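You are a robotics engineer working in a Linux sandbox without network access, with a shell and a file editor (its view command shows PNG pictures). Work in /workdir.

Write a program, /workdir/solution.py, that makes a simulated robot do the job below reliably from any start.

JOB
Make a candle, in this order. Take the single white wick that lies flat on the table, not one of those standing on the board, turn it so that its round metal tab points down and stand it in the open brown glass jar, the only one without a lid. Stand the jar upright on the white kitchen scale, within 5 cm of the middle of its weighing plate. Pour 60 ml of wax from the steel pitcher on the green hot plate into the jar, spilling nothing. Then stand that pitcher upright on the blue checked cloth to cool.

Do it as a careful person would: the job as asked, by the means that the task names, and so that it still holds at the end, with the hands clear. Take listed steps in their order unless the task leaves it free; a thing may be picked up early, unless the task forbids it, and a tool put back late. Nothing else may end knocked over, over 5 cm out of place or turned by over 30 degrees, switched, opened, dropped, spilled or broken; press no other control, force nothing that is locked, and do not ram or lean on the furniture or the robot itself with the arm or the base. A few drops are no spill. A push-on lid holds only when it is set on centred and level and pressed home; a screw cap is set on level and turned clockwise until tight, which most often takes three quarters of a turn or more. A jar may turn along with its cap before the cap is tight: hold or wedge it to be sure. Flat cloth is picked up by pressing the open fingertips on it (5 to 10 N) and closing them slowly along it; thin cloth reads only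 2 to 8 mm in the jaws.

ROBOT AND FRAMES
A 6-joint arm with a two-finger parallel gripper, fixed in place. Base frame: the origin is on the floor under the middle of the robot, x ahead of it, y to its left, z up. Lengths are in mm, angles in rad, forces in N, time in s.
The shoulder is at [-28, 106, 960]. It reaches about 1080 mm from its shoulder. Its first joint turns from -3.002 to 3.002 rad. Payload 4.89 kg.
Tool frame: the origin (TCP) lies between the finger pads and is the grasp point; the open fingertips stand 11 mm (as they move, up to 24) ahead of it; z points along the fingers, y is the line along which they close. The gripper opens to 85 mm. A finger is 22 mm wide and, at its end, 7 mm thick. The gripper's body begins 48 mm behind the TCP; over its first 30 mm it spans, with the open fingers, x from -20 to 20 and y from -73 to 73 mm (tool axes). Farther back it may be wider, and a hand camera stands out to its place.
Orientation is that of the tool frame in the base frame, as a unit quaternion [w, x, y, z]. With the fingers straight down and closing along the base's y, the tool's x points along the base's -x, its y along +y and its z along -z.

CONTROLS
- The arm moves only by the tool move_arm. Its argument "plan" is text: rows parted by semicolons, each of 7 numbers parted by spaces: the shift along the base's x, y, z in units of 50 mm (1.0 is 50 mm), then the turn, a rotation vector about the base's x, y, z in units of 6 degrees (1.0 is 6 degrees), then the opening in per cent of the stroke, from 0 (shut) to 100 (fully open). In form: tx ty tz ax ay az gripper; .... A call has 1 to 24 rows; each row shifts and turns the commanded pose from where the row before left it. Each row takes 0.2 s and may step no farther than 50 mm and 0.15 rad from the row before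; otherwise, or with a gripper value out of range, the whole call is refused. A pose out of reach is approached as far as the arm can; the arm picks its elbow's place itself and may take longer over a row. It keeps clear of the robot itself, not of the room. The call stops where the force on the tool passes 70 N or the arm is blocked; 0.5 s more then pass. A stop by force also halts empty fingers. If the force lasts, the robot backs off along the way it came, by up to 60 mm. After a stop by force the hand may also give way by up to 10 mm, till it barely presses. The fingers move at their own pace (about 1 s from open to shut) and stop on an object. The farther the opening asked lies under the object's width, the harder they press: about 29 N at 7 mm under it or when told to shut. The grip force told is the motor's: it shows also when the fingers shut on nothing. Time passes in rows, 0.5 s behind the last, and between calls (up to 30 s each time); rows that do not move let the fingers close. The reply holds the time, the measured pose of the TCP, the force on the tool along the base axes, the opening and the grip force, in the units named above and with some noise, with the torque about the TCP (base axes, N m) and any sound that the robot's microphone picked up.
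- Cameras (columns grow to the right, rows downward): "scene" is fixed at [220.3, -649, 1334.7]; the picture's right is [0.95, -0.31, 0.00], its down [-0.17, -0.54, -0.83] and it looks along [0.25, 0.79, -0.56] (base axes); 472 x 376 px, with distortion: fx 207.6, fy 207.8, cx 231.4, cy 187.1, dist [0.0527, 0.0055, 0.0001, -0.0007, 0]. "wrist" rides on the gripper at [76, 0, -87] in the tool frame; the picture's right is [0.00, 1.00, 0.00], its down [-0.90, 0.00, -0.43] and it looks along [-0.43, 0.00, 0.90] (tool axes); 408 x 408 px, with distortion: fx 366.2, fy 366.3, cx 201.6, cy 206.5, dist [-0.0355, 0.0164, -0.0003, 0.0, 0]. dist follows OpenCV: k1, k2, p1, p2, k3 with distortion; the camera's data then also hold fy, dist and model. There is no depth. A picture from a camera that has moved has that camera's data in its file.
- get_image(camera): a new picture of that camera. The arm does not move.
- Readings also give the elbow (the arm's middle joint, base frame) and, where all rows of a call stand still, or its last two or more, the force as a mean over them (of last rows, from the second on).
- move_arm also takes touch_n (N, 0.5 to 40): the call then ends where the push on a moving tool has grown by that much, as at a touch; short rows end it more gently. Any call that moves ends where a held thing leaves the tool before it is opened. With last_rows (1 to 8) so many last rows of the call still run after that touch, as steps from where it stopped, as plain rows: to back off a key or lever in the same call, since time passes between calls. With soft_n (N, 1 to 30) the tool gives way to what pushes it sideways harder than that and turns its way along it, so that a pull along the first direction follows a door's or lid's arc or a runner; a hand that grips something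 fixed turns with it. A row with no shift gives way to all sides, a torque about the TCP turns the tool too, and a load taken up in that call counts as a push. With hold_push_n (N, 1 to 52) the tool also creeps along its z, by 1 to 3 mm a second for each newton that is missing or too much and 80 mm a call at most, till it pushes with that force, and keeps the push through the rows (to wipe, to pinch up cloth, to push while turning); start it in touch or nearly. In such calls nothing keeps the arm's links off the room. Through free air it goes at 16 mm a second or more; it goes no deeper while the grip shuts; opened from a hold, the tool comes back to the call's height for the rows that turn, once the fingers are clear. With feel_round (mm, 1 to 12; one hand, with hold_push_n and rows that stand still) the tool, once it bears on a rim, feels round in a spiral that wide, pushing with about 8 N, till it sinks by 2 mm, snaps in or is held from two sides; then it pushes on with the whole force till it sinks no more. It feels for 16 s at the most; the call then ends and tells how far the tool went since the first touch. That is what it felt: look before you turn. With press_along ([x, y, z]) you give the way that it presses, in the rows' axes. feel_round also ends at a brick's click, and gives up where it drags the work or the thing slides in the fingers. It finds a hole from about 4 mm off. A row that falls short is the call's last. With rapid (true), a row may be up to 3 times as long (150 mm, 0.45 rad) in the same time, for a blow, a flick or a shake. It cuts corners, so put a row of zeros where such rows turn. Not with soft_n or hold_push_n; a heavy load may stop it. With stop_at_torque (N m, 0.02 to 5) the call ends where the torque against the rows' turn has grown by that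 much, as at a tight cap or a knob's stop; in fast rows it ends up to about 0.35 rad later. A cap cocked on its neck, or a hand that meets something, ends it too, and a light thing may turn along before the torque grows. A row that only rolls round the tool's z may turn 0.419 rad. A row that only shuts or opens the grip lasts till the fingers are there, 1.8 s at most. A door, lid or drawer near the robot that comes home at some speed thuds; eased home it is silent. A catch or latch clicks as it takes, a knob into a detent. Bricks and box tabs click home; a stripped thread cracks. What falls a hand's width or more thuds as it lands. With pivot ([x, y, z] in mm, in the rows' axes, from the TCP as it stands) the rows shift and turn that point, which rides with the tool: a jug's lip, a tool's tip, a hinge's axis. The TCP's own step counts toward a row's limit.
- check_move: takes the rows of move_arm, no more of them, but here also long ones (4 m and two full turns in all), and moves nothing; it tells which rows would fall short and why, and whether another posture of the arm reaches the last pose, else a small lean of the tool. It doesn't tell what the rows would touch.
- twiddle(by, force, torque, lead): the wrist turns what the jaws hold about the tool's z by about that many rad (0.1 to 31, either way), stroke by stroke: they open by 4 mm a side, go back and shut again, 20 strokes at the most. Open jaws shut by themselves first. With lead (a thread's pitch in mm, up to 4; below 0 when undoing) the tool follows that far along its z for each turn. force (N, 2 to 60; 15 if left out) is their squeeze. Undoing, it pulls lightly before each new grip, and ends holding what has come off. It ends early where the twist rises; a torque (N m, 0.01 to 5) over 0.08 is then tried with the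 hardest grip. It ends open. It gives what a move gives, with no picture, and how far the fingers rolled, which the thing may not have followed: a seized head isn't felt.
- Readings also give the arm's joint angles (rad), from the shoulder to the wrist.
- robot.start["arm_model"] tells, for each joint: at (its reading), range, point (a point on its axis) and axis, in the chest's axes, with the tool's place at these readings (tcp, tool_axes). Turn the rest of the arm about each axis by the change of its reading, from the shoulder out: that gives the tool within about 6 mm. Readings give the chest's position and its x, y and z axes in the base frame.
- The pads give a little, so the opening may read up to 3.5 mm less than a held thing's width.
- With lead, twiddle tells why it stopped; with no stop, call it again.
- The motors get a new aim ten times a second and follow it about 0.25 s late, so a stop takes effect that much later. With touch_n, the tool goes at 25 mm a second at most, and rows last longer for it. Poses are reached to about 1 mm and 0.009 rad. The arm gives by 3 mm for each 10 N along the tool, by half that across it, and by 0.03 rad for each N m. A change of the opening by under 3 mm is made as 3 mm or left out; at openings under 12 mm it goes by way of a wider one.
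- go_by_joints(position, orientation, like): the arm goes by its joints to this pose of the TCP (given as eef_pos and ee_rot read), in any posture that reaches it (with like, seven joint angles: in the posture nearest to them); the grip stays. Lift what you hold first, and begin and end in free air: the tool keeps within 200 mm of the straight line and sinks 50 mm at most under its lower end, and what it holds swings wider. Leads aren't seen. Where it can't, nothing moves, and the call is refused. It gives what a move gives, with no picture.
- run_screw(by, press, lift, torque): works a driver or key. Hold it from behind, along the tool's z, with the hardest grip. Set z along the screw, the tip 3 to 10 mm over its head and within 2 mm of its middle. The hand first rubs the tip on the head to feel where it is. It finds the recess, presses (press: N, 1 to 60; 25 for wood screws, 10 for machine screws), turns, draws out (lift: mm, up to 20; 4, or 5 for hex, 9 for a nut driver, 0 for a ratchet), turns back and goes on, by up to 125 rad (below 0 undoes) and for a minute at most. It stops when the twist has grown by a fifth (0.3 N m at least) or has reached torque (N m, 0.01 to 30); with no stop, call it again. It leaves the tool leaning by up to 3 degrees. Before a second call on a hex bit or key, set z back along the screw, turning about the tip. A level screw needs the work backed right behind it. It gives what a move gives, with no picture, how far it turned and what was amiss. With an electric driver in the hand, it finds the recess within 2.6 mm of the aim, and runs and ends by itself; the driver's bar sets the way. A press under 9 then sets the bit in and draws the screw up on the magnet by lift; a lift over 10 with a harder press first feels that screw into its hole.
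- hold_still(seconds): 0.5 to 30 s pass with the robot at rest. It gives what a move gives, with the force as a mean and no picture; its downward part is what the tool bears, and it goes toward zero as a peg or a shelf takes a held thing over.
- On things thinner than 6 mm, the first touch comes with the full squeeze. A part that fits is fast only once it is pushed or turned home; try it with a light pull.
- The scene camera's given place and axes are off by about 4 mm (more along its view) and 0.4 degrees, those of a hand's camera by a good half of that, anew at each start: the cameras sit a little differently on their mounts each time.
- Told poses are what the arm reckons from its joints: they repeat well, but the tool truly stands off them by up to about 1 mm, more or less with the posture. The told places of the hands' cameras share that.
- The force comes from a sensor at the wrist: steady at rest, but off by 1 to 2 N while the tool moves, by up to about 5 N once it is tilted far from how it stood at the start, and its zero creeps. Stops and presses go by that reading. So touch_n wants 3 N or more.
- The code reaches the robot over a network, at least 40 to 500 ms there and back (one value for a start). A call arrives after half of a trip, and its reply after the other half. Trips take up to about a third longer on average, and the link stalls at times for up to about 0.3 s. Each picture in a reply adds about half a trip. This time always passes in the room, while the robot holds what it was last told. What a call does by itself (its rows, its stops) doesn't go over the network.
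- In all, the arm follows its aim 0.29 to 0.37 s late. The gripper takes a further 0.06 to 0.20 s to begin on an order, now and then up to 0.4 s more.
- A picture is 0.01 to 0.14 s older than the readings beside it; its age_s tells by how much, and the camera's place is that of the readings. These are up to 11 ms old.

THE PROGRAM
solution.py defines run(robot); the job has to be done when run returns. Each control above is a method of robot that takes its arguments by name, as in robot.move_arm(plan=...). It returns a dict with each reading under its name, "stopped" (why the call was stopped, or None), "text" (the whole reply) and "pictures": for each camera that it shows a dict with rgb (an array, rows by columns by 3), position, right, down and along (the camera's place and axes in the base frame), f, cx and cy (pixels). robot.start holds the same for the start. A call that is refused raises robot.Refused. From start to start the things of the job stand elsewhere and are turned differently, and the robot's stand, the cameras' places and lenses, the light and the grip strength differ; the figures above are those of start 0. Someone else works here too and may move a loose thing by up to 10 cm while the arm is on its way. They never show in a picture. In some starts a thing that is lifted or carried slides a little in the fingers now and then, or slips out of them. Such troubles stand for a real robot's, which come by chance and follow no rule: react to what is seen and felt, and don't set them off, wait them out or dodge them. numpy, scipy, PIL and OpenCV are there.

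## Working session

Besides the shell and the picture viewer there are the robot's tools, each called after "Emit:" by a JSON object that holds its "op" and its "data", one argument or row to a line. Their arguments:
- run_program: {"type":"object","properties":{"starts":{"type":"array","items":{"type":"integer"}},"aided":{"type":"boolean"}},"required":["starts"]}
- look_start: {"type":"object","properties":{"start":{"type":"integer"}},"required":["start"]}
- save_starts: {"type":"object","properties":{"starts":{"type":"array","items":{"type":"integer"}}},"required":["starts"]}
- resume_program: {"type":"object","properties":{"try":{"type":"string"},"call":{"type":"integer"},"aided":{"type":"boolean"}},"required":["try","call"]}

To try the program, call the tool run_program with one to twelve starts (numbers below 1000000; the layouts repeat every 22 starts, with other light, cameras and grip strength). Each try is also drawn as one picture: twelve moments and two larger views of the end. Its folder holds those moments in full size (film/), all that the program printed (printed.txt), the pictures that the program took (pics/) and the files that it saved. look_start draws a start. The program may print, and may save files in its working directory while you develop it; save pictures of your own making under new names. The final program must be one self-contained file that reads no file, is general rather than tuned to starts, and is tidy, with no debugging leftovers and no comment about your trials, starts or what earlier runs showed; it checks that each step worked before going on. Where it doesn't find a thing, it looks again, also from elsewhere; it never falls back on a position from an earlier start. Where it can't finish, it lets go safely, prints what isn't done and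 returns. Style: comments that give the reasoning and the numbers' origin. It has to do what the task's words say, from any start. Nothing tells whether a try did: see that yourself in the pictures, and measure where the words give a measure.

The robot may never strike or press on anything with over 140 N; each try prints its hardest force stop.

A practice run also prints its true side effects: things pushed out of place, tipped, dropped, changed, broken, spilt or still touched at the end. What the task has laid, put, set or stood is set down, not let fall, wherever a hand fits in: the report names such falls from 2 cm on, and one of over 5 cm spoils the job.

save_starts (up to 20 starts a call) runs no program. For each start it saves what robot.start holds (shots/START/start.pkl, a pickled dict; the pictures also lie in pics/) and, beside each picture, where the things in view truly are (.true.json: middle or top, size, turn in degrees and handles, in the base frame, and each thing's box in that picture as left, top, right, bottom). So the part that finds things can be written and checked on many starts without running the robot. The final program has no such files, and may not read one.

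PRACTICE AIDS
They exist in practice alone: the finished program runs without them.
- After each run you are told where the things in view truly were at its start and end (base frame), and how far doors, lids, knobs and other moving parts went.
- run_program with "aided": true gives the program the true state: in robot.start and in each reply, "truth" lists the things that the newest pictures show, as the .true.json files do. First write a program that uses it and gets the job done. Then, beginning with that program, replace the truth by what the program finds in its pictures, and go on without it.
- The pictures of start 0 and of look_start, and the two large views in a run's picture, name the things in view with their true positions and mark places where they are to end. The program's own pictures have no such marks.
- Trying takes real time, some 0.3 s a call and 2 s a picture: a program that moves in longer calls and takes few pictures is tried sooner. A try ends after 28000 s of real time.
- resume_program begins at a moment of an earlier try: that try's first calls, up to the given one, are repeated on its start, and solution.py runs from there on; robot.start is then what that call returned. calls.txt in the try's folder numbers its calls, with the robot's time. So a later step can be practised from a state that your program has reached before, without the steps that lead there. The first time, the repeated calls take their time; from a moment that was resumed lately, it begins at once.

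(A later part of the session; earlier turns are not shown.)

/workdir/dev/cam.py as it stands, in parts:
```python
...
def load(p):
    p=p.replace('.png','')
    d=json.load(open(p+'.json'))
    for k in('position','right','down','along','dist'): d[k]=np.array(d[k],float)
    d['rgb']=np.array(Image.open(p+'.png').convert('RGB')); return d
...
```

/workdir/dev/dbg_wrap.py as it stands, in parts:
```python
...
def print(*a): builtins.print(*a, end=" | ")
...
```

```bash
cd /workdir && wc -l dev/p*.py && cat dev/p9_job.py
```

```text
  284 dev/p1_geom.py
  143 dev/p2_view.py
  205 dev/p3_find.py
   98 dev/p4_pitcher.py
   91 dev/p5_scale.py
   31 dev/p6_misc.py
   92 dev/p7_look.py
  103 dev/p8_hold.py
  452 dev/p9_job.py
 1499 total


# ---------------------------------------------------------------------------------------------
# The job
# ---------------------------------------------------------------------------------------------

WAX_ML, WAX_DENSITY = 60.0, 0.88              # molten soy wax weighs 0.88 g/ml
DRY_TILT = 49.0           # nothing runs out below this tilt, even with the pitcher half full
GRAMS_PER_DEGREE = 12.0   # most that further tilt pours: about the surface's area times its lever

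WICK_LEAN = 42.0          # the hand's lean when it takes the wick, with the camera on top
WICK_SLANT = 52.0         # the cord's slant in the hand: 90 - 42, and 4 as its tab props it up
WICK_OPENING = 24.0

JAR_LEAN, JAR_GRIP_HEIGHT = 45.0, 55.0        # on the body, with the palm clear of the wick
JAR_BEYOND_MIDDLE = 15.0  # on the plate, away from the display, so that the jar won't hide that
JAR_CLEARANCE = 10.0      # it is carried so far above the scale, which also clears lid and tray


def wick_grip(at, heading, lean):
    """Pose with the pads' lowest corner on the table at a place."""
    rot = attitude(heading, lean, True)
    return level(at, TABLE) - rot @ [-PAD if lean else 0, 0, TIP], rot


def rim_pinch(base, heading, side):
    """Pose with the pitcher's wall between the jaws, 17 mm down, at its left or right side."""
    rot = attitude(heading, 45)
    corner = base + way(heading + 90 * side) * (PITCHER_RADIUS - 1) + (PITCHER_HEIGHT - 17) * UP
    return corner - rot @ [PAD, 0, TIP], rot


class Job:
    def __init__(self, robot):
        self.hand = Hand(robot)
        self.model = self.hand.model
        self.eyes = Lookout(self.hand)
        self.put_back = None              # how to set down what the hand holds
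        self.pitcher = None
        self.wick_taken = False
        self.grams = self.empty_grams = None
        self.faults = []                  # what can't be made good

    def room(self, pose, rise=0.0):
        p, rot = pose
        return self.model.slack([(p, rot), (p + rise * UP, rot)])

    def locate(self, name):
        self.hand.opening = STROKE                        # open fingers hide the least
        return self.eyes.locate(name)

    def grip(self, name, least, most):
        self.hand.set_opening(0)
        if not least < self.hand.width < most:
            raise Trouble(f"the jaws missed the {name}")

    def let_go(self):
        """Set down what is held, and take the hand up and away."""
        put_back, self.put_back = self.put_back, None
        if put_back and self.hand.width > 1:
            try:
                put_back()
            except Trouble:
                if not self.hand.shift((TABLE + 20 - self.hand.p[2]) * UP, speed=25, touch=5):
                    raise
        self.pitcher = None
        if self.hand.opening == 0:
            self.hand.set_opening(min(STROKE, self.hand.width + 22))
        if self.hand.p[2] < HIGH:
            self.hand.back_off(20)
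            self.hand.move(level(self.hand.p, HIGH), speed=120)

    # ----- The wick -----

    def stand_wick(self):
        jar, view = self.locate("jar")
        # A lens can be a few per cent off its told focal length; the jar's known size shows it.
        self.hand.zoom *= fit_jar(view, jar.at)[1]
        self.eyes.survey(THINGS)
        if self.wick_taken and wick_lean(view, jar.at) is not None:
            return
        self.place_wick(self.take_wick())
        jar, view = self.locate("jar")
        if wick_lean(view, jar.at) is None:
            raise Trouble("the wick is not in the jar")

    def take_wick(self):
        """Pinch its free end with a leaning hand, which can then swing the tab downwards."""
        hand = self.hand

        def end_grip(middle, heading):
            end = middle - (WICK_FREE - WICK_LENGTH / 2) * way(heading)
            return wick_grip(end, heading, WICK_LEAN)

        wick, _ = self.locate("wick")
        if self.room(end_grip(wick.at, wick.heading), 200) < 0.06:
            turns = [turn for turn in range(-180, 181, 10)
                     if self.room(end_grip(wick.at, wick.heading + turn), 200) > 0.15]
            if not turns:
                raise Trouble("the wick lies out of reach")
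            self.turn_wick(wick, min(turns, key=abs))
            wick, _ = self.locate("wick")
        p, rot = end_grip(wick.at, wick.heading)
        hand.opening = WICK_OPENING
        hand.travel(p + 35 * UP, rot, TABLE + 200)
        again = find_wick(hand.view(), wick.at)
        if again is None or apart(again.at, wick.at) > 12:
            raise Trouble("the wick is no longer where it was")
        p, rot = end_grip(again.at, again.heading)
        self.pinch_on_table(p, rot)
        first = find_held_wick(hand.view(), WICK_SLANT)

        def put_back():
            hand.travel(p + 8 * UP, rot, HIGH)
            hand.lower(12, touch=4)

        self.put_back, self.wick_taken = put_back, True
        hand.shift(60 * UP, speed=100)
        return WICK_SLANT if first is None else first[0]

    def pinch_on_table(self, p, rot):
        """The cord is 2.3 mm thick, so the fingertips feel for the table before they close."""
        self.hand.move(p + 8 * UP, rot, speed=60)
        if not self.hand.lower(16, touch=4):
            raise Trouble("the fingers did not meet the table")
        self.grip("wick", 1.2, 4.5)

    def turn_wick(self, wick, turn):
        """Turn it flat on the table by its middle, to where the wrist can lean along it."""
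        hand = self.hand

        def ease(heading):
            return min(self.room(wick_grip(wick.at, h, 0), 200)
                       for h in np.linspace(heading, heading + turn, 9))

        heading = max((wick.heading, wick.heading + 180), key=ease)
        p, rot = wick_grip(wick.at, heading, 0)
        hand.opening = WICK_OPENING
        hand.travel(p + 60 * UP, rot, TABLE + 200)
        again = find_wick(hand.view(), wick.at)
        if again is None or apart(again.at, wick.at) > 12:
            raise Trouble("the wick is no longer where it was")
        self.pinch_on_table(p, rot)
        hand.shift(5 * UP, speed=25)
        hand.follow([(hand.p, attitude(heading + t * turn, 0, True)) for t in (0.5, 1)])
        hand.shift(-5 * UP, speed=15)
        hand.set_opening(WICK_OPENING)
        hand.shift(60 * UP)

    def jar_heading(self, jar):
        """The side from which the hand, camera below, best reaches the jar and the air over it."""
        def ease(heading):
            rot = attitude(heading, JAR_LEAN)
            grip = jar + JAR_GRIP_HEIGHT * UP
            return min(0.6, self.room((grip, rot), 200), self.room((grip - 100 * rot[:, 2], rot)))

        bearing = heading_of(jar - self.model.base)
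        return bearing + max(range(-90, 91, 10), key=lambda h: ease(bearing + h) - 0.002 * abs(h))

    def place_wick(self, first_slant):
        hand = self.hand
        for _ in range(3):
            jar = self.eyes.resting("jar")
            heading = self.jar_heading(jar)
            hand.travel(jar - 40 * way(heading) + 250 * UP, attitude(heading, 15), TABLE + 240)
            found = find_jar(hand.view(), jar)
            if found is None:
                self.eyes.locate("jar")
                continue
            self.eyes.known["jar"] = found
            if apart(found.at, jar) < 20:
                break
        else:
            raise Trouble("the jar was not where it had been seen")
        jar = found.at

        def hang(height, slant, sighted):
            """Pose with the cord plumb and the tab, where it is seen, over the jar's middle."""
            rot = attitude(heading, slant)
            tab = WICK_GRIP + [0, sighted[1], 0] + spin([0, sighted[0], 0]) @ (WICK_FREE * UP)
            cord = WICK_GRIP + spin([0, slant, 0]) @ (WICK_FREE * UP)
            return level(jar - rot @ tab, jar[2] + height - (rot @ cord)[2]), rot

        above = JAR_HEIGHT + 25
        hand.move(*hang(above, WICK_SLANT, (first_slant, 0)))
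        sighted = find_held_wick(hand.view(), first_slant)
        if sighted is None:
            sighted = first_slant, 0
        slant = WICK_SLANT + sighted[0] - first_slant
        hand.move(*hang(above, slant, sighted))
        # The glass floor is about 5 mm thick; the last 25 mm above it are felt for.
        if hand.move(*hang(30, slant, sighted), speed=25, touch=3):
            raise Trouble("the wick caught on the jar")
        if not hand.lower(45, touch=3):
            raise Trouble("the wick did not meet the jar's floor")
        hand.set_opening(WICK_OPENING)
        self.put_back = None
        hand.back_off(90)

    # ----- The jar -----

    def jar_to_scale(self):
        scale, _ = self.locate("scale")
        for _ in range(5):
            jar, _ = self.locate("jar")
            if apart(jar.at, scale.at) < 30 or self.move_jar(jar.at, scale):
                break
        self.check_jar()

    def take_jar(self, jar):
        hand = self.hand
        rot = attitude(self.jar_heading(jar), JAR_LEAN)
        grip = jar + JAR_GRIP_HEIGHT * UP
        hand.travel(grip - 100 * rot[:, 2], rot, TABLE + 220)
        again = find_jar(hand.view(), jar)
        if again is None or apart(again.at, jar) > 16:
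            raise Trouble("the jar is no longer where it was")
        # From here the camera tells well how far the jar stands to the side, but not how far off.
        hand.move(grip + rot[:, 1] * ((again.at - jar) @ rot[:, 1]), speed=70)
        self.grip("jar", 62, 74)
        self.put_back = self.set_jar_down

    def set_jar_down(self):
        hand = self.hand
        if not hand.lower(hand.p[2] - TABLE - JAR_GRIP_HEIGHT + 8, touch=4):
            raise Trouble("the jar met nothing to stand on")
        self.eyes.known["jar"] = Sighting(level(hand.p, TABLE), 0.0, 1.0)
        self.put_back = None
        hand.set_opening(STROKE)
        hand.back_off(100)

    def move_jar(self, jar, scale):
        """Carry it to the scale by the scale's free front; tell if it got there.

        Smooth glass may slide in the jaws and would then hit the scale's edge.  So it goes low
        and in short steps up to that edge, and is set down for a new grip if it has begun to sink.
        """
        hand = self.hand
        goal, front = (level(scale.at + ahead * way(scale.heading), PAN + JAR_CLEARANCE)
                       for ahead in (JAR_BEYOND_MIDDLE, -EDGE_TO_PAN - JAR_RADIUS - 12))
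        start = level(jar, goal[2])
        if jar[2] == PAN:
            front = start
        lengths = np.cumsum([0, apart(start, front), apart(front, goal)])
        headings = self.jar_heading(jar), self.jar_heading(goal)

        def pose(length):
            foot = np.array([np.interp(length, lengths, c) for c in zip(start, front, goal)])
            heading = np.interp(length, lengths[::2], headings)
            return foot + JAR_GRIP_HEIGHT * UP, attitude(heading, JAR_LEAN)

        def sink():
            return jar_sink(hand.view(), hand.p - JAR_GRIP_HEIGHT * UP)

        self.take_jar(jar)
        start, seat = level(hand.p, start[2]), sink()
        for length in np.linspace(0, lengths[1], int(np.ceil(lengths[1] / 55)) + 1):
            hand.move(*pose(length), speed=55)
            if seat is not None and ((now := sink()) is None or now > seat + 4):
                self.set_jar_down()
                return False
        hand.follow([pose(lengths[1] + t * (lengths[2] - lengths[1])) for t in eased(14)])
        self.set_jar_down()
        return True

    def check_jar(self):
        """See that the jar stands near the plate's middle, wick in it; note the weight shown."""
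        scale, view = self.locate("scale")
        grams = read_scale(view, scale)
        jar, view = self.locate("jar")
        # A jar on its side fits the upright outline by two thirds at best.
        if apart(jar.at, scale.at) > 42 or jar.score < 0.72 or not grams:
            raise Trouble("the jar does not stand near the middle of the scale")
        if self.empty_grams is None and wick_lean(view, jar.at) is None:
            raise Trouble("the wick is not in the jar")
        self.grams = grams

    # ----- The pitcher -----

    def spout_heading(self, at):
        """The arm has most room when the level hand points 15 degrees right of straight out."""
        return heading_of(at - self.model.base) + 75

    def take_pitcher(self):
        hand = self.hand
        for _ in range(5):
            pitcher, _ = self.locate("pitcher")
            upright = tipped(pitcher.heading, 0)
            p, rot = handle_grip(pitcher.at + upright @ TOP_BAR, upright)
            before = p - HANDLE_APPROACH * rot[:, 2]
            wanted = self.spout_heading(pitcher.at)
            if abs(wrap(pitcher.heading - wanted)) < 35 and self.model.slack(
                    [(at, rot) for at in (p, level(p, HIGH), level(before, FLIP_HEIGHT))],
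                    flipped=True) > 2 * SAFE_SLACK:
                break
            self.turn_pitcher(pitcher, wanted)
        else:
            raise Trouble("the pitcher's handle could not be turned to the hand")
        hand.opening = HANDLE_OPENING
        hand.travel(before, rot, HIGH, flipped=True)
        x = fit_handle(hand.view(), pitcher.at, pitcher.heading)
        if x is None or np.abs(x).max() > 12:
            raise Trouble("the pitcher is no longer where it was")
        # From here the camera tells well where the handle is to the side, but not how far off.
        aside = x[0] * way(pitcher.heading)
        hand.shift(aside)
        self.put_back = lambda: leave_handle(hand, pitcher.at)
        if hand.move(p + aside, speed=25, touch=5):
            raise Trouble("the fingers met the pitcher")
        self.grip("pitcher's handle", 7, 16)
        self.pitcher = held = HeldPitcher(hand)
        self.put_back = lambda: held.set_down(pitcher.at + aside, pitcher.heading)
        hand.shift(15 * UP, speed=15)

    def turn_pitcher(self, pitcher, wanted):
        """Pinch the rim, lift the pitcher a little, and turn its spout towards a heading."""
        hand = self.hand
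        goal = pitcher.at
        if pitcher.at[2] == PLATE:
            plate = self.eyes.known["hot plate"].at
            goal = plate - 15 * way(heading_of(plate - self.model.base))
        plans = []
        for side in (1, -1):
            starts, ends = ([h for h in range(-60, 61, 5)
                             if self.room(rim_pinch(at, h, side), 50) > SAFE_SLACK]
                            for at in (pitcher.at, goal))
            # The pinch has to stay clear of the spout and of the handle.
            plans += [(abs(wrap(wanted - pitcher.heading - end + start))
                       + 0.02 * (abs(start) + abs(end)), side, start, end)
                      for start, end in product(starts, ends)
                      if 50 < abs(wrap(start + 90 * side - pitcher.heading)) < 135]
        if not plans:
            raise Trouble("the pitcher's rim lies out of reach")
        _, side, start, end = min(plans)
        p, rot = rim_pinch(pitcher.at, start, side)
        hand.opening = 32
        hand.travel(p + 40 * UP, rot, HIGH)
        if hand.move(p, speed=25, touch=4):
            raise Trouble("the fingers met the pitcher's rim")
        self.grip("pitcher's rim", 3, 9)
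        self.put_back = lambda: hand.lower(12, touch=5)
        hand.shift(5 * UP, speed=15)
        hand.follow([rim_pinch(pitcher.at + t * (goal - pitcher.at) + 5 * UP,
                               start + t * (end - start), side)
                     for t in np.linspace(0, 1, abs(end - start) // 4 + 6)[1:]])
        hand.lower(9, touch=5)
        hand.set_opening(32)
        self.put_back = None
        self.eyes.known["pitcher"] = pitcher._replace(at=goal)
        hand.shift(40 * UP, speed=60)

    # ----- The wax -----

    def pour(self):
        """Pour in portions, and read the scale in between: the tipped hand can't see it."""
        if self.grams is None:
            self.jar_to_scale()
        grams, self.grams = self.grams, None
        if self.empty_grams is None:
            self.empty_grams = grams
        goal = self.empty_grams + WAX_ML * WAX_DENSITY
        jar = self.eyes.known["jar"].at
        heading, tilt, limit = self.spout_heading(jar), DRY_TILT, 72.0
        self.locate("cloth")                                  # while the hand is still free
        self.take_pitcher()
        grams = self.weigh(jar, heading, grams)
        while grams < goal - 2:
            # What stays in the pitcher depends on the tilt alone, so each step adds at most
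            # so many grams, and the steps close in on the goal from below.
            tilt += np.clip((goal - grams) / GRAMS_PER_DEGREE, 0.2, 4.0)
            if tilt > limit:
                raise Hopeless("no more wax reaches the jar")
            tilt = self.pour_portion(jar, heading, tilt)
            before, grams = grams, self.weigh(jar, heading, grams)
            if grams > before + 2:
                limit = tilt + 8                              # from now on steps have to add some
        poured = grams - self.empty_grams
        print(f"Poured {poured} g of wax, which is {poured / WAX_DENSITY:.0f} ml.")
        if poured > 1.15 * WAX_ML * WAX_DENSITY:
            self.faults.append("there is too much wax in the jar")

    def weigh(self, jar, heading, before):
        """Read the scale past the held pitcher, and see that the jar still stands in its place."""
        scale = self.eyes.known["scale"]
        for distance in (395, 375, 425):
            view = self.pitcher.look_past(display_of(scale), heading - 10, distance)
            grams, again = read_scale(view, scale), find_jar(view, jar)
            if again and grams and -3 <= grams - before <= 90:
                # From so low, the jar's distance is far less sure than its bearing.
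                off = spin([0, 0, -heading_of(jar - view.at)]) @ (again.at - jar)
                if abs(off[0]) < 26 and abs(off[1]) < 14:
                    return grams
        raise Trouble("the jar and its weight are not as they were")

    def pour_portion(self, jar, heading, tilt):
        """Tip the pitcher over the jar for a while; give the tilt that was truly reached."""
        pitcher = self.pitcher
        beside = jar - 90 * way(heading)
        pitcher.carry(beside, heading)
        lip = jar + (JAR_HEIGHT + 16) * UP - 15 * way(heading)    # in the mouth, short of the wick
        pitcher.glide(LIP, lip, heading, DRY_TILT - 2)
        pitcher.glide(LIP, lip, heading, tilt - 0.7, slowly=3)
        for _ in range(4):                                    # a move may end 0.5 degrees (6 g) off
            pitcher.glide(LIP, lip, heading, tilt)
            if abs(pitcher.state(LIP)[2] - tilt) < 0.15:
                break
        self.hand.wait(6)                                     # the wax runs on for some seconds
        reached = pitcher.state(LIP)[2]
        pitcher.glide(LIP, lip, heading, DRY_TILT - 2)
        self.hand.wait(2)                                     # the last drops fall into the jar
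        pitcher.glide(TOE, level(beside, CARRY_HEIGHT), heading, CARRY_TILT)
        return reached

    def pitcher_to_cloth(self):
        if self.pitcher is None:
            cloth, _ = self.locate("cloth")
            if apart(self.locate("pitcher")[0].at, cloth.at) < 80:
                return
            self.take_pitcher()
        cloth = self.eyes.known["cloth"].at
        heading = self.spout_heading(cloth)
        self.pitcher.set_down(cloth + UP, heading)
        self.put_back = None
        self.eyes.known["pitcher"] = Sighting(cloth + UP, heading, 1.0)
        self.let_go()
        cloth, view = self.locate("cloth")
        standing = find_pitcher(view, cloth.at + UP)
        if standing is None or apart(standing.at, cloth.at) > 80:
            raise Trouble("the pitcher does not stand on the cloth")


def run(robot):
    job = Job(robot)
    steps = [("stand the wick in the jar", job.stand_wick),
             ("stand the jar on the scale", job.jar_to_scale),
             ("pour 60 ml of wax", job.pour),
             ("stand the pitcher on the cloth", job.pitcher_to_cloth)]
    troubles = 0
    while steps and troubles < 3:
        try:
            steps[0][1]()
            steps, troubles = steps[1:], 0
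        except (Trouble, robot.Refused) as trouble:
            print(f"Trouble ({steps[0][0]}): {trouble}")
            troubles += 3 if isinstance(trouble, Hopeless) else 1
            try:
                job.let_go()
            except (Trouble, robot.Refused) as trouble:
                print(f"The hand could not get clear: {trouble}")
                break
    left = job.faults + [name for name, _ in steps]
    print("Not done: " + "; ".join(left) if left else "The candle is made.")
```

```bash
cd /workdir && cat dev/p8_hold.py && ls runs/052_start2057 && cat runs/052_start2057/printed.txt | head -120
```

```text
# ---------------------------------------------------------------------------------------------
# The pitcher in the hand
# ---------------------------------------------------------------------------------------------

HANDLE_OPENING = 40.0     # leaves 14 mm over and under the bar
HANDLE_APPROACH = 89.0    # from this far back the camera sees the whole handle
HANDLE_DEPTH = 19.0       # the bar lies this far behind the TCP, in the crook of the fingers
SNUG_WIDTH = 10.3         # what the jaws read with the bar lying square in that crook
CARRY_TILT = 28.0         # nearer to how it would hang, and the camera then looks down past it
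CARRY_HEIGHT = PAN + WICK_LENGTH + 25         # of its toe: over the wick and the spare pitcher


def handle_grip(bar, rot):
    """Tool pose on the handle's top bar, with one finger over it and one through the handle.

    The level hand comes from the pitcher's right, so that a roll of the wrist pours.  Taken so
    deep, the bar makes the fingertips curl shut round it: it hangs in a cage, not on friction.
    """
    tool = rot @ tipped(0, -90) @ attitude(-90, 90, True)
    return bar + HANDLE_DEPTH * tool[:, 2], tool


def leave_handle(hand, base):
    """Open, bring the bar midway between the jaws, and draw the finger out of the handle."""
    hand.set_opening(HANDLE_OPENING)
    hand.move(level(hand.p, base[2] + TOP_BAR[2]), speed=25)
    hand.back_off(HANDLE_APPROACH)


class HeldPitcher:
    """Moves the pitcher by points of its own."""

    def __init__(self, hand):
        self.hand = hand
        self.pried = 0.0                  # by how much the bar has forced the jaws apart

    def feel_seat(self):
        """The opening tells if it has slipped; steps of the reading itself are passed over."""
        if self.hand.width < 5:
            raise Trouble("the pitcher has left the jaws")
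        if abs(self.hand.width - SNUG_WIDTH - self.pried) > 1.3:
            self.pried = self.hand.width - SNUG_WIDTH

    def state(self, point):
        """Where a point of the pitcher is now, then the spout's heading and the tilt."""
        p, tool = self.tool_pose(point, np.zeros(3), 0, 0)
        at, rot = self.hand.measured()
        rot = rot @ tool.T
        heading = heading_of(np.cross(rot[:, 1], UP))
        return (at - rot @ p, heading,
                np.degrees(np.arctan2(rot[:, 2] @ way(heading), rot[2, 2])))

    def tool_pose(self, point, at, heading, tilt):
        # Its weight tips it by 4 degrees in the crook's play.  If it slips, it tips on and slides
        # forward, and the bar pries the 22 mm wide fingers apart by 1 mm for about 3 degrees.
        # The figure errs upwards, so that the next portion comes out too small, not too large.
        rot, sag = tipped(heading, tilt), tipped(-1.0, 4.0 + 3.3 * self.pried)
        return handle_grip(at + rot @ (TOP_BAR - [1.5 * self.pried, 0, 0] - point), rot @ sag.T)

    def glide(self, point, at, heading, tilt, slowly=1):
        """Bring a point to a place, starting and ending softly so that the wax doesn't slosh."""
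        self.feel_seat()
        self.hand.p, self.hand.rot = self.hand.measured()     # under load, small errors add up
        start, old_heading, old_tilt = self.state(point)
        turn, tip = wrap(heading - old_heading), tilt - old_tilt
        rows = int(np.clip(max(np.linalg.norm(at - start) / 12, abs(turn) / 2, abs(tip) / 1.5)
                           * slowly, 4, MAX_ROWS))
        path = [self.tool_pose(point, start + t * (at - start), old_heading + t * turn,
                               old_tilt + t * tip) for t in eased(rows)]
        if self.hand.model.slack(path, flipped=True) < 0:
            raise Trouble("the pitcher's way lies out of reach")
        self.hand.follow(path, speed=240)

    def carry(self, toe, heading):
        """Carry it above the other things, till its toe is over a place."""
        self.feel_seat()
        start, old_heading, _ = self.state(TOE)
        if start[2] < CARRY_HEIGHT - 5:
            self.glide(TOE, level(start, CARRY_HEIGHT), old_heading, CARRY_TILT)
        self.glide(TOE, level(toe, CARRY_HEIGHT), heading, CARRY_TILT)

    def look_past(self, target, heading, distance):
        """A picture with a place in its upper right quarter, clear of handle and fingers."""
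        def toe():
            self.feel_seat()
            p, tool = self.tool_pose(TOE, np.zeros(3), heading, CARRY_TILT)
            at = target - p - tool @ (CAMERA_AT + distance * unit(np.array([-0.3, 0.46, 0.96])))
            return level(at, max(at[2], TABLE + 40))          # over the lid, should it slip

        self.carry(toe(), heading)
        self.glide(TOE, toe(), heading, CARRY_TILT)
        return self.hand.view()

    def set_down(self, base, heading):
        """Stand it on a place, feeling for the surface, and let go of it."""
        self.carry(base + TOE[0] * way(heading), heading)
        # It lands toe first and rocks flat within the play, rather than over its heel.
        self.glide(TOP_BAR, base + tipped(heading, 0) @ TOP_BAR + 18 * UP, heading, 2, slowly=1.5)
        if not self.hand.lower(32, touch=4):
            raise Trouble("the pitcher met nothing to stand on")
        leave_handle(self.hand, base)
calls.txt
data.pkl
film
film.png
pics
printed.txt
solution.py
grip 15.2/23N | 196>53.0/52.8 w14.8 +0.16 +0.40 -0.10 | 196>56.8/56.5 w14.8 +0.04 +0.17 +0.17 -0.34 -0.34 | 196>60.5/60.6 w14.8 -0.05 -0.16 +0.44 +0.11 | 196>64.6/64.7 w14.8 -0.02 +0.09 | 196>68.7/68.7 w14.4 -0.07 +0.04 | Trouble (pour 60 ml of wax): no more wax reaches the jar | Not done: pour 60 ml of wax; stand the pitcher on the cloth | pics 37 zoom 1.018 sink [-5.0, -5.0, -4.5, -4.5, -5.0, -4.0, -4.0, -4.0] lean [0, 0] | 
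```

```bash
cd /workdir && cat dev/p4_pitcher.py dev/dbg_wrap.py && cat runs/052_start2057/calls.txt | cut -c1-150 | sed -n 1,200p | grep -n "" | sed -n 60,110p; ls runs/052_start2057/pics | head -80
```

```text
def rim_line(radius):
    """The pitcher's rim, drawn out by 12 mm at the spout; it runs clockwise seen from above."""
    angles = np.r_[180:45:-7.5, 45:-45:-4.5, -45:-180:-7.5]
    radii = radius + 12.0 * np.exp(-(angles / 16.5) ** 2)
    return np.array([r * way(a) + UP * PITCHER_HEIGHT for r, a in zip(radii, angles)])


RIM_INSIDE, RIM_OUTSIDE = rim_line(PITCHER_RADIUS - 1.2), rim_line(PITCHER_RADIUS + 1.0)
# The handle's middle line: out from the wall, round a bend, and down at a slight slant.
HANDLE = np.array([(x, 0, 101) for x in range(-50, -72, -3)] + [(-75, 0, 100.5), (-81, 0, 97.5)]
                  + [(-85, 0, 92)] + [(-89 + z / 30, 0, z) for z in range(84, 30, -10)], float)
HANDLE_RADIUS = 6.15
TOP_BAR = np.array([-62.5, 0.0, 101.0])       # halfway between the wall and the handle's upright


def rim_score(view, base, rot, gap):
    """The rolled rim gleams: it is paler than the inside, and differs from what lies behind."""
    inner, seen = view.contrast(view.project(base + RIM_INSIDE @ rot.T), gap)
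    outer, _ = view.contrast(view.project(base + RIM_OUTSIDE @ rot.T), gap)
    edges = 0.7 * np.tanh(inner / 0.3) + 0.3 * np.tanh(np.abs(outer) / 0.3)
    return edges[seen].sum() / max(seen.sum(), 0.8 * len(seen))


def handle_score(view, base, rot, gap):
    """The handle is a black rod, with an edge on either side."""
    line = base + HANDLE @ rot.T
    uv, radius = view.project(line), HANDLE_RADIUS * view.scale(line)
    (left, seen), (right, _) = (view.contrast(uv, gap, side * radius) for side in (-1, 1))
    black = np.clip((0.65 - view.read(view.grey, uv)) / 0.2, 0, 1)
    edges = np.tanh(np.abs(left) / 0.3) + np.tanh(np.abs(right) / 0.3)
    return (black * (1 + edges) / 3)[seen].sum() / max(seen.sum(), 0.6 * len(seen))


def find_pitcher(view, near=None, reach=110, least=0.52):
    """The middle of the upright pitcher's base, and the heading of its spout.

    There is a second, empty pitcher; the right one is first sought on the hot plate.
    """
    if near is None:
        plate = find_hot_plate(view)
        return plate and find_pitcher(view, plate.at)
    floor = near[2]

    def score(x, gap):
        base, rot = level(x, floor), spin([0, 0, x[2]])
        return 0.7 * rim_score(view, base, rot, gap) + 0.3 * handle_score(view, base, rot, gap)

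    bases = grid(near, 0, reach, reach, 2.0)
    circle = ring(PITCHER_RADIUS - 1.2, PITCHER_HEIGHT, 36)[::-1]
    change, seen = view.contrast(view.project(bases.reshape(-1, 1, 3) + circle), 2.0)
    round_edges = (np.tanh(change / 0.3) * seen).mean(1).reshape(bases.shape[:2])
    found = []
    for index in peaks(round_edges, 5, 3):
        x = max(([*bases[index][:2], heading] for heading in range(-180, 180, 4)),
                key=lambda x: score(x, 2.0))
        x, value = climb(lambda x: score(x, 1.5), x, [1, 1, 2], 3)
        found.append(Sighting(level(x, floor), wrap(x[2]), value))
    return best_of(found, least)


def tipped(heading, tilt):
    """Orientation of the pitcher with its spout to a heading, tipped towards the spout."""
    return spin([0, 0, heading]) @ spin([0, tilt, 0])


def fit_handle(view, base, heading):
    """From close beside it: the handle's shift along the pitcher's axes and its turn, or None."""
    play = np.array([6, 3, 2, 3.0])                       # how large these are likely to be

    def edges(x):
        line = TOP_BAR + x[:3] + (HANDLE - TOP_BAR) @ tipped(x[3], 0).T
        line = base + line @ tipped(heading, 0).T
        aside = HANDLE_RADIUS * unit(np.cross(np.gradient(line, axis=0), line - view.at))
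        return view.project([line + aside, (line - aside)[::-1]])

    def score(x):
        change, seen = view.contrast(edges(x))
        return (np.tanh(change / 0.3) * seen).sum() / max(seen.sum(), 12)

    def settle(x):
        for reach in (12, 6, 3):
            uv, offsets = edges(x), np.arange(-reach, reach + 0.1, 0.25)
            change = np.multiply(*view.contrast(uv, 1.5, offsets[:, None, None, None]))
            across, weight = normals(uv), np.clip(change.max(0) / 0.6, 0, 1)
            edge = uv + offsets[change.argmax(0), None] * across

            def misfit(x):
                """A weak pull to the given pose settles what the outline leaves open."""
                return np.r_[(weight * ((edges(x) - edge) * across).sum(-1)).ravel(), x / play]

            x = least_squares(misfit, x, loss="soft_l1").x
        return x

    guesses = [np.array(k) * play for k in product((-1, 0, 1), (-1, 0, 1), (0,), (-2, -1, 0, 1, 2))]
    x = max(map(settle, sorted(guesses, key=score)[-3:] + [np.zeros(4)]), key=score)
    return x if score(x) > 0.6 else None


import pickle, traceback, builtins
_run = run
def print(*a): builtins.print(*a, end=" | ")
def run(robot):
    log = []
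    def view(self):
        r = self.robot.get_image(camera="wrist"); pic = r["pictures"]["wrist"]
        names = [f.name for f in traceback.extract_stack()[:-1] if f.name not in ("run", "<module>", "view", "_run_code", "wrapped")]
        T = dict(log[-1]["truth"]) if log else {}
        for t in r.get("truth") or []:
            if t['name']=='pouring pitcher' and t['centre'][1]>200 and t['centre'][0]>950 and t['centre'][2]<800: continue
            T[t['name']] = t
        log.append(dict(tag=".".join(names[-3:]), pic=pic, truth=T, width=self.width, zoom=self.zoom, pose=self.measured(), time=self.reading["time"], force=self.reading["force"], res=[]))
        return View(pic, self.measured(), self.width, self.zoom)
    Hand.view = view
    _wait = Hand.wait
    def dwell(self, s):
        _wait(self, s)
        if s == 6 and robot.start.get("truth"): self.view()
    Hand.wait = dwell
    _pp = Job.pour_portion
    _gl = HeldPitcher.glide; seq = []
    def gl(self, point, at, heading, tilt, slowly=1):
        _gl(self, point, at, heading, tilt, slowly)
        if tilt > 50: seq.append("%+.2f" % (self.state(LIP)[2] - tilt))
    HeldPitcher.glide = gl
    def pp(self, jar, heading, tilt):
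        got = _pp(self, jar, heading, tilt)
        print("%s>%.1f/%.1f w%.1f" % ([r for e in log for n, r in e["res"] if n == "read_scale"][-1], tilt, got, self.hand.width), *seq); seq.clear(); return got
    Job.pour_portion = pp
    _grip = Job.grip
    def grip(self, name, *a):
        try: _grip(self, name, *a)
        finally:
            if "handle" in name: print("grip %.1f/%.0fN" % (self.hand.width, self.hand.reading["gripper_force"]))
    Job.grip = grip
    def note(f):
        def wrapped(*a, **k):
            r = f(*a, **k)
            log[-1]["res"].append((f.__name__, tuple(r) if isinstance(r, Sighting) else r))
            return r
        return wrapped
    g = globals()
    for n in ("find_jar", "find_wick", "find_held_wick", "wick_lean", "find_pitcher", "fit_handle", "find_cloth", "read_scale", "jar_sink"):
        g[n] = note(g[n])
    for n, t in THINGS.items(): THINGS[n] = (note(t[0]), *t[1:])
    try: _run(robot)
    finally:
        pickle.dump(log, open("data.pkl", "wb"))
        print("pics", len(log), "zoom %.3f" % log[-1]["zoom"], "sink", [r if r is None else float(r) for e in log for n, r in e["res"] if n == "jar_sink"], "lean", [r if r is None else round(r) for e in log for n, r in e["res"] if n == "wick_lean"])
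60:60 115.0 s move_arm
61:61 120.2 s move_arm
62:62 121.1 s move_arm
63:63 121.2 s get_image
64:64 124.9 s move_arm
65:65 126.3 s move_arm
66:66 126.3 s get_image
67:67 129.0 s move_arm
68:68 131.2 s move_arm
69:69 131.3 s get_image
70:70 132.7 s move_arm
71:71 132.7 s get_image
72:72 134.5 s move_arm
73:73 134.6 s get_image
74:74 136.4 s move_arm
75:75 136.4 s get_image
76:76 138.2 s move_arm
77:77 138.3 s get_image
78:78 140.1 s move_arm
79:79 140.2 s get_image
80:80 142.0 s move_arm
81:81 142.0 s get_image
82:82 143.8 s move_arm
83:83 143.9 s get_image
84:84 147.5 s move_arm
85:85 149.6 s move_arm
86:86 151.3 s move_arm
87:87 153.5 s move_arm
88:88 154.8 s move_arm
89:89 160.2 s move_arm
90:90 160.2 s get_image
91:91 162.1 s move_arm
92:92 162.1 s get_image
93:93 164.4 s move_arm
94:94 169.2 s move_arm
95:95 169.2 s get_image
96:96 172.7 s move_arm
97:97 172.7 s get_image
98:98 179.0 s move_arm
99:99 180.8 s move_arm
100:100 181.7 s move_arm
101:101 184.0 s move_arm
102:102 185.8 s move_arm
103:103 186.9 s move_arm
104:104 192.4 s move_arm
105:105 195.0 s move_arm
106:106 196.8 s move_arm
107:107 198.5 s move_arm
108:108 200.0 s move_arm
109:109 201.7 s move_arm
110:110 206.0 s move_arm
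000_scene.json
000_scene.png
000_wrist.json
000_wrist.png
002_wrist.json
002_wrist.png
005_wrist.json
005_wrist.png
009_wrist.json
009_wrist.png
013_wrist.json
013_wrist.png
015_wrist.json
015_wrist.png
018_wrist.json
018_wrist.png
022_wrist.json
022_wrist.png
027_wrist.json
027_wrist.png
041_wrist.json
041_wrist.png
046_wrist.json
046_wrist.png
051_wrist.json
051_wrist.png
057_wrist.json
057_wrist.png
059_wrist.json
059_wrist.png
070_wrist.json
070_wrist.png
076_wrist.json
076_wrist.png
081_wrist.json
081_wrist.png
084_wrist.json
084_wrist.png
088_wrist.json
088_wrist.png
090_wrist.json
090_wrist.png
092_wrist.json
092_wrist.png
095_wrist.json
095_wrist.png
097_wrist.json
097_wrist.png
099_wrist.json
099_wrist.png
101_wrist.json
101_wrist.png
104_wrist.json
104_wrist.png
112_wrist.json
112_wrist.png
115_wrist.json
115_wrist.png
118_wrist.json
118_wrist.png
121_wrist.json
121_wrist.png
138_wrist.json
138_wrist.png
142_wrist.json
142_wrist.png
152_wrist.json
152_wrist.png
168_wrist.json
168_wrist.png
185_wrist.json
185_wrist.png
201_wrist.json
201_wrist.png
215_wrist.json
215_wrist.png
229_wrist.json
229_wrist.png
```

```bash
cd /workdir && cat dev/p1_geom.py dev/idx.py dev/res.py
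```

```text
"""Make a candle: wick into the jar, jar onto the scale, 60 ml of wax, pitcher onto the cloth.

The wrist camera finds each thing by its known shape and looks again just before each grasp.
Things are set down by touch, and the wax is measured by reading the scale's display.
"""

from collections import namedtuple
from itertools import cycle, product

import cv2
import numpy as np
from scipy.optimize import least_squares
from scipy.spatial.transform import Rotation

UP = np.array([0.0, 0.0, 1.0])

# ---------------------------------------------------------------------------------------------
# Geometry.  Lengths are in mm; angles are in degrees, except for the arm's joints.
# ---------------------------------------------------------------------------------------------


class Trouble(Exception):
    """A step could not be done; the text says what is wrong."""


class Hopeless(Trouble):
    """Trouble that another attempt would only make worse."""


def unit(v):
    return v / (np.linalg.norm(v, axis=-1, keepdims=True) + 1e-12)


def wrap(angle):
    return (angle + 180.0) % 360.0 - 180.0


def way(heading):
    """Level unit vector that points along a heading."""
    return np.array([np.cos(np.radians(heading)), np.sin(np.radians(heading)), 0.0])


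def heading_of(v):
    return float(np.degrees(np.arctan2(v[1], v[0])))


def level(p, z):
    """The point above or below p at height z."""
    return np.array([p[0], p[1], z], float)


def apart(a, b):
    """Distance on the table's plane."""
    return float(np.hypot(a[0] - b[0], a[1] - b[1]))


def spin(vector):
    return Rotation.from_rotvec(vector, degrees=True).as_matrix()


def turn_between(rot_a, rot_b):
    return Rotation.from_matrix(rot_b @ rot_a.T).as_rotvec(degrees=True)


def eased(count):
    """Shares of a way, up to 1, for so many steps that begin and end softly."""
    return (1 - np.cos(np.linspace(0, np.pi, count + 1)[1:])) / 2


def attitude(heading, lean, camera_on_top=False):
    """Tool orientation whose fingers lean from straight down towards a heading.

    The jaws close level, across the heading.  The camera rides on the lower side of the
    leaning hand, or on the upper one.
    """
    down = np.diag([1.0, -1.0, -1.0] if camera_on_top else [-1.0, 1.0, -1.0])
    return spin([0, 0, heading]) @ spin([0, -lean, 0]) @ down


class Kinematics:
    """Closed-form model of the arm, elbow up, with the lengths that the robot tells."""

    def __init__(self, start):
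        model = start["arm_model"]
        moving = [0, 1, 3, 4, 5, 6]                      # the third listed joint is fixed
        point, axis = np.array(model["point"])[moving], np.array(model["axis"])[moving]
        self.limits = np.array(model["range"])[moving]
        self.base = point[0] + start["chest position"]
        self.upper_arm = np.linalg.norm(np.cross(point[2] - point[1], axis[1]))
        self.forearm = np.linalg.norm(np.cross(point[3] - point[2], axis[1]))
        self.offset = (point[4] - point[0]) @ axis[1]
        self.wrist = (point[4] - point[5]) @ axis[4]
        self.tool = (np.array(model["tcp"]) - point[4]) @ axis[5]

    def pose(self, q):
        out = way(np.degrees(q[0]))
        side = np.cross(UP, out)
        upper, fore, link = (np.sin(a) * out + np.cos(a) * UP
                             for a in (q[1], q[1] + q[2], q[1] + q[2] - q[3] + np.pi / 2))
        z = np.cross(side, link) * np.sin(q[4]) + side * np.cos(q[4])
        y = np.cross(link, z) * np.cos(q[5]) + link * np.sin(q[5])
        p = (self.base + self.upper_arm * upper + self.forearm * fore + self.offset * side
             + self.wrist * link + self.tool * z)
        return p, np.column_stack([np.cross(y, z), y, z])

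    def joints(self, p, rot, flipped=False):
        """Joint angles for a pose, or None when it lies out of reach.

        Behind a level hand the forearm ends 100 mm lower than the tool; flipped, 100 mm higher.
        """
        sign = -1 if flipped else 1
        z, y = rot[:, 2], rot[:, 1]
        centre = p - self.tool * z - self.base
        radius = np.hypot(centre[0], centre[1])
        if radius <= self.offset:
            return None
        turret = np.arctan2(centre[1], centre[0]) - np.arcsin(self.offset / radius)
        out = way(np.degrees(turret))
        side = np.cross(UP, out)
        link = sign * unit(np.cross(z, side))
        a, b = (centre - self.wrist * link) @ out, (centre - self.wrist * link)[2]
        bend = ((a * a + b * b - self.upper_arm ** 2 - self.forearm ** 2)
                / (2 * self.upper_arm * self.forearm))
        if abs(bend) > 1:
            return None
        elbow = np.arccos(bend)
        shoulder = np.arctan2(a, b) - np.arctan2(self.forearm * np.sin(elbow),
                                                 self.upper_arm + self.forearm * bend)
        nod = shoulder + elbow + np.pi / 2 - np.arctan2(link @ out, link[2])
        middle = self.limits[3].mean()
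        nod = (nod - middle + np.pi) % (2 * np.pi) - np.pi + middle
        return np.array([turret, shoulder, elbow, nod, sign * np.arccos(np.clip(z @ side, -1, 1)),
                         np.arctan2(link @ y, np.cross(link, z) @ y)])

    def slack(self, poses, flipped=False):
        """Least room (rad) to a joint's end or a singular posture; negative if not doable."""
        least = np.inf
        for p, rot in poses:
            q = self.joints(p, rot, flipped)
            if q is None:
                return -1.0
            room = np.minimum(q - self.limits[:, 0], self.limits[:, 1] - q)
            # Near a stretched elbow or a straight wrist, small steps need large joint turns.
            least = min(least, room.min(), q[2] - 0.15, np.arcsin(abs(np.sin(q[4]))) - 0.25)
            # An upper arm that leans back meets the robot's body, soonest when reaching left.
            least = min(least, q[1] + np.interp(q[0], [0.3, 0.6], [0.6, 0.35]))
        return least


# ---------------------------------------------------------------------------------------------
# The hand
# ---------------------------------------------------------------------------------------------

CAMERA_AT = np.array([76.0, 0.0, -87.0])      # wrist camera in the tool frame, as specified
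CAMERA_LEAN = 25.5                            # it looks this much towards the fingers
STROKE = 85.0                                 # widest opening
TIP = 24.0                                    # how far nearly shut fingertips pass the TCP
PAD = 11.0                                    # half a finger's width
FLIP_HEIGHT = 1100.0                          # a joint move may sag 50 mm; things end below 1010
ROW_TIME = 0.2
MAX_ROWS = 24


class Hand:
    """Moves the tool along poses, and keeps the latest readings."""

    def __init__(self, robot):
        self.robot = robot
        self.model = Kinematics(robot.start)
        self.reading = robot.start
        self.opening = min(self.width, STROKE)
        self.p, self.rot = self.measured()                # the commanded pose
        self.zoom = 1.0                                   # the camera's true over told focal length

    @property
    def width(self):
        return self.reading["width"]

    @property
    def flipped(self):
        return self.reading["joint angles"][5] < 0

    def measured(self):
        w, x, y, z = self.reading["ee_rot"]
        rot = Rotation.from_quat([x, y, z, w]).as_matrix()
        return np.array(self.reading["eef_pos"], float), rot

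    def _send(self, rows, **options):
        percent = min(100.0, 100.0 * self.opening / STROKE)
        plan = "; ".join(" ".join(f"{v:.5f}" for v in (*(shift / 50), *(turn / 6), percent))
                         for shift, turn in rows)
        self.reading = self.robot.move_arm(plan=plan, **options)

    def _lagging(self):
        """The arm gives by a few mm under load; more than that means a row fell short."""
        p, rot = self.measured()
        return np.linalg.norm(p - self.p) > 9 or np.linalg.norm(turn_between(rot, self.rot)) > 4

    def follow(self, poses, speed=200.0, turn_speed=40.0, touch=None):
        """Go through poses (mm/s, degrees/s).  With touch (N), tell if something was met."""
        rows, ends = [], []
        p, rot = self.p, self.rot
        for next_p, next_rot in poses:
            shift, turn = next_p - p, turn_between(rot, next_rot)
            count = max(1, int(np.ceil(max(np.linalg.norm(shift) / speed,
                                           np.linalg.norm(turn) / turn_speed) / ROW_TIME - 1e-6)))
            rows += [(shift / count, turn / count)] * count
            ends += [(p + shift * k / count, spin(turn * k / count) @ rot)
                     for k in range(1, count + 1)]
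            p, rot = next_p, next_rot
        for first in range(0, len(rows), MAX_ROWS):
            batch = rows[first:first + MAX_ROWS]
            self._send(batch, **({"touch_n": touch} if touch else {}))
            self.p, self.rot = ends[first + len(batch) - 1]
            stopped = self.reading["stopped"]
            if not stopped and self._lagging():
                self.wait(0.8)
            if stopped or self._lagging():
                self.p, self.rot = self.measured()
                if touch and stopped and "force" in stopped:
                    return True
                raise Trouble(f"the arm stopped short: {stopped or 'out of reach'}")
        return False

    def move(self, p, rot=None, **options):
        return self.follow([(np.asarray(p, float), self.rot if rot is None else rot)], **options)

    def shift(self, by, **options):
        return self.move(self.p + by, **options)

    def lower(self, by, touch):
        """Sink by up to so much, at a creep since stops come late; tell if something was met."""
        return self.shift(-by * UP, speed=10, touch=touch)

    def back_off(self, by):
        self.shift(-by * self.rot[:, 2], speed=75)

    def swing(self, p, rot):
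        """Free move with evenly turning joints, which can't run a joint into its end."""
        q_from = self.model.joints(self.p, self.rot, self.flipped)
        q_to = self.model.joints(p, rot, self.flipped)
        if q_from is None or q_to is None:
            raise Trouble("a pose lies out of reach")
        path = [self.model.pose(q) for q in np.linspace(q_from, q_to, 13)]
        pace = max(max(np.linalg.norm(b[0] - a[0]) / 42,
                       np.linalg.norm(turn_between(a[1], b[1])) / 7.5)
                   for a, b in zip(path, path[1:]))       # just under a row's 50 mm and 0.15 rad
        floor = min(self.p[2], p[2])
        path = [self.model.pose(q) for q in np.linspace(q_from, q_to, int(12 * pace) + 2)[1:]]
        self.follow([(level(at, max(at[2], floor)), r) for at, r in path], speed=240, turn_speed=42)

    def flip(self, p, rot):
        """Go to a pose with the wrist in its other posture, which only a joint move can do."""
        q = self.model.joints(p, rot, not self.flipped)
        if q is None:
            raise Trouble("a pose lies out of reach")
        x, y, z, w = Rotation.from_matrix(rot).as_quat()
        self.reading = self.robot.go_by_joints(position=p.tolist(), orientation=[w, x, y, z],
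                                               like=np.insert(q, 2, 0.0).tolist())
        self.p, self.rot = self.measured()
        if self.reading["stopped"] or self.flipped != (q[4] < 0):
            raise Trouble("the wrist did not flip")

    def travel(self, p, rot, clearance, flipped=False):
        """Rise to a clear height, swing across and come down on a pose."""
        flip = flipped != self.flipped
        if flip:
            clearance = max(clearance, FLIP_HEIGHT)
        if self.p[2] < clearance - 1:
            self.move(level(self.p, clearance))
        (self.flip if flip else self.swing)(level(p, max(p[2], clearance)), rot)
        if p[2] < clearance or flip:
            self.move(p, rot)

    def set_opening(self, opening):
        self.opening = opening
        self._send([(np.zeros(3), np.zeros(3))] * 2)

    def wait(self, seconds):
        self.reading = self.robot.hold_still(seconds=seconds)

    def view(self):
        picture = self.robot.get_image(camera="wrist")["pictures"]["wrist"]
        return View(picture, self.measured(), self.width, self.zoom)
import pickle,sys,numpy as np
from PIL import Image,ImageDraw
# idx.py cols scale run:i,j,k ...
cols,sc=int(sys.argv[1]),float(sys.argv[2]);ims=[]
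for a in sys.argv[3:]:
    d,ii=a.split(':'); L=pickle.load(open('/workdir/runs/'+d+'/data.pkl','rb'))
    for k in (eval('['+ii+']')):
        e=L[k]; i=Image.fromarray(e['pic']['rgb']);i=i.resize((int(i.width*sc),int(i.height*sc)),Image.LANCZOS)
        ImageDraw.Draw(i).text((2,2),'%s %d %s'%(d,k,e['tag'][-24:]),fill=(255,0,0));ims.append(i)
w,h=ims[0].size;W=Image.new('RGB',(w*min(cols,len(ims)),h*((len(ims)+cols-1)//cols)))
for k,i in enumerate(ims):W.paste(i,(w*(k%cols),h*(k//cols)))
W.save('/workdir/pics/m.png')
exec(open('/workdir/dev/h.py').read())
d=sys.argv[1]; L=pickle.load(open('/workdir/runs/'+d+'/data.pkl','rb'))
calls=[l.split()[0] for l in open('/workdir/runs/'+d+'/calls.txt') if 'get_image' in l]
a,b=(int(x) for x in sys.argv[2].split('-')); names=sys.argv[3:]
def f(n,r):
    if r is None: return 'None'
    if n=='find_held_pitcher': return '%s tilt %.1f s%.2f'%(r[0].round(),np.degrees(np.arccos(r[1][2,2])),r[2])
    if isinstance(r,tuple): return '%s h%.0f s%.2f'%(r[0].round(),r[1],r[2])
    return str(np.round(r,1))
for i in range(a,min(b+1,len(L))):
    e=L[i]; off=len(calls)-len(L)
    print(i,'c'+calls[i+off],e['tag'][-26:],'t%.0f w%.1f'%(e['time'],e['width']),e['pose'][0].round(),'; '.join(n[5:]+' '+f(n,r) for n,r in e['res']),
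      *[(cen(e,n).round().tolist(),e['truth'][n].get('yaw'),e['truth'][n].get('tilt')) for n in e['truth'] if any(k in n for k in names) ])
```

```bash
cd /workdir && python3 dev/res.py 052_start2057 22-40; ls runs | tail -12; python3 - <<'E'
import pickle,glob,numpy as np
for d in sorted(glob.glob('/workdir/runs/*')):
    try: L=pickle.load(open(d+'/data.pkl','rb'))
    except Exception as e: continue
    if int(d.split('/')[-1][:3])<36: continue
    for i,e in enumerate(L):
        for n,r in e['res']:
            if n=='fit_handle':
                print(d.split('/')[-1], i, None if r is None else np.round(r,1), 'next widths', [round(x['width'],1) for x in L[i+1:i+5]], 'zoom %.3f'%e['zoom'])
E
```

```text
22 c79 jar_to_scale.move_jar.sink t140 w69.0 [545. 408. 823.] ink -4.0
23 c81 jar_to_scale.move_jar.sink t142 w69.0 [572. 451. 823.] ink -4.0
24 c83 jar_to_scale.move_jar.sink t144 w69.0 [599. 494. 824.] ink -4.0
25 c90 locate.locate.look t160 w85.0 [730. 440. 988.] scale 196; scale None; scale None; scale None; scale [775. 492. 758.] h0 s0.80; scale 196
26 c92 locate.locate.look t162 w85.0 [739. 438. 975.] jar [789. 499. 758.] h0 s0.90; lean 0.0
27 c95 locate.locate.look t169 w85.0 [ 609. -201. 1137.] cloth [ 700. -230.  740.] h0 s0.87
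28 c97 locate.locate.look t173 w85.0 [ 958.   53. 1060.] pitcher [1018.   76.  814.] h-138 s0.74
29 c111 locate.locate.look t206 w85.0 [ 931.   97. 1060.] pitcher [986. 124. 814.] h106 s0.69
30 c115 _as_main.pour.take_pitcher t213 w40.6 [936.  45. 914.] andle [-0.8 -8.4  1.7  0.4]
31 c123 pour.weigh.look_past t233 w14.8 [419. 441. 926.] scale 196; jar [813. 509. 758.] h0 s0.93
32 c136 pour.weigh.look_past t272 w14.8 [420. 442. 926.] scale 196; jar [812. 509. 758.] h0 s0.93
33 c151 pour.weigh.look_past t317 w14.8 [420. 441. 926.] scale 196; jar [813. 509. 758.] h0 s0.93
34 c165 pour.weigh.look_past t362 w14.8 [420. 441. 926.] scale 196; jar [812. 509. 758.] h0 s0.93
35 c177 pour.weigh.look_past t404 w14.8 [420. 441. 926.] scale 196; jar [813. 509. 758.] h0 s0.93
36 c189 pour.weigh.look_past t447 w14.8 [420. 441. 926.] scale 196; jar [813. 509. 758.] h0 s0.93
047_start24
047_start25
047_start8
048_start1013
048_start1014
048_start1020
052_start2004
052_start2013
052_start2015
052_start2030
052_start2042
052_start2057Traceback (most recent call last):
  File "<stdin>", line 7, in <module>
KeyError: 'res'
```

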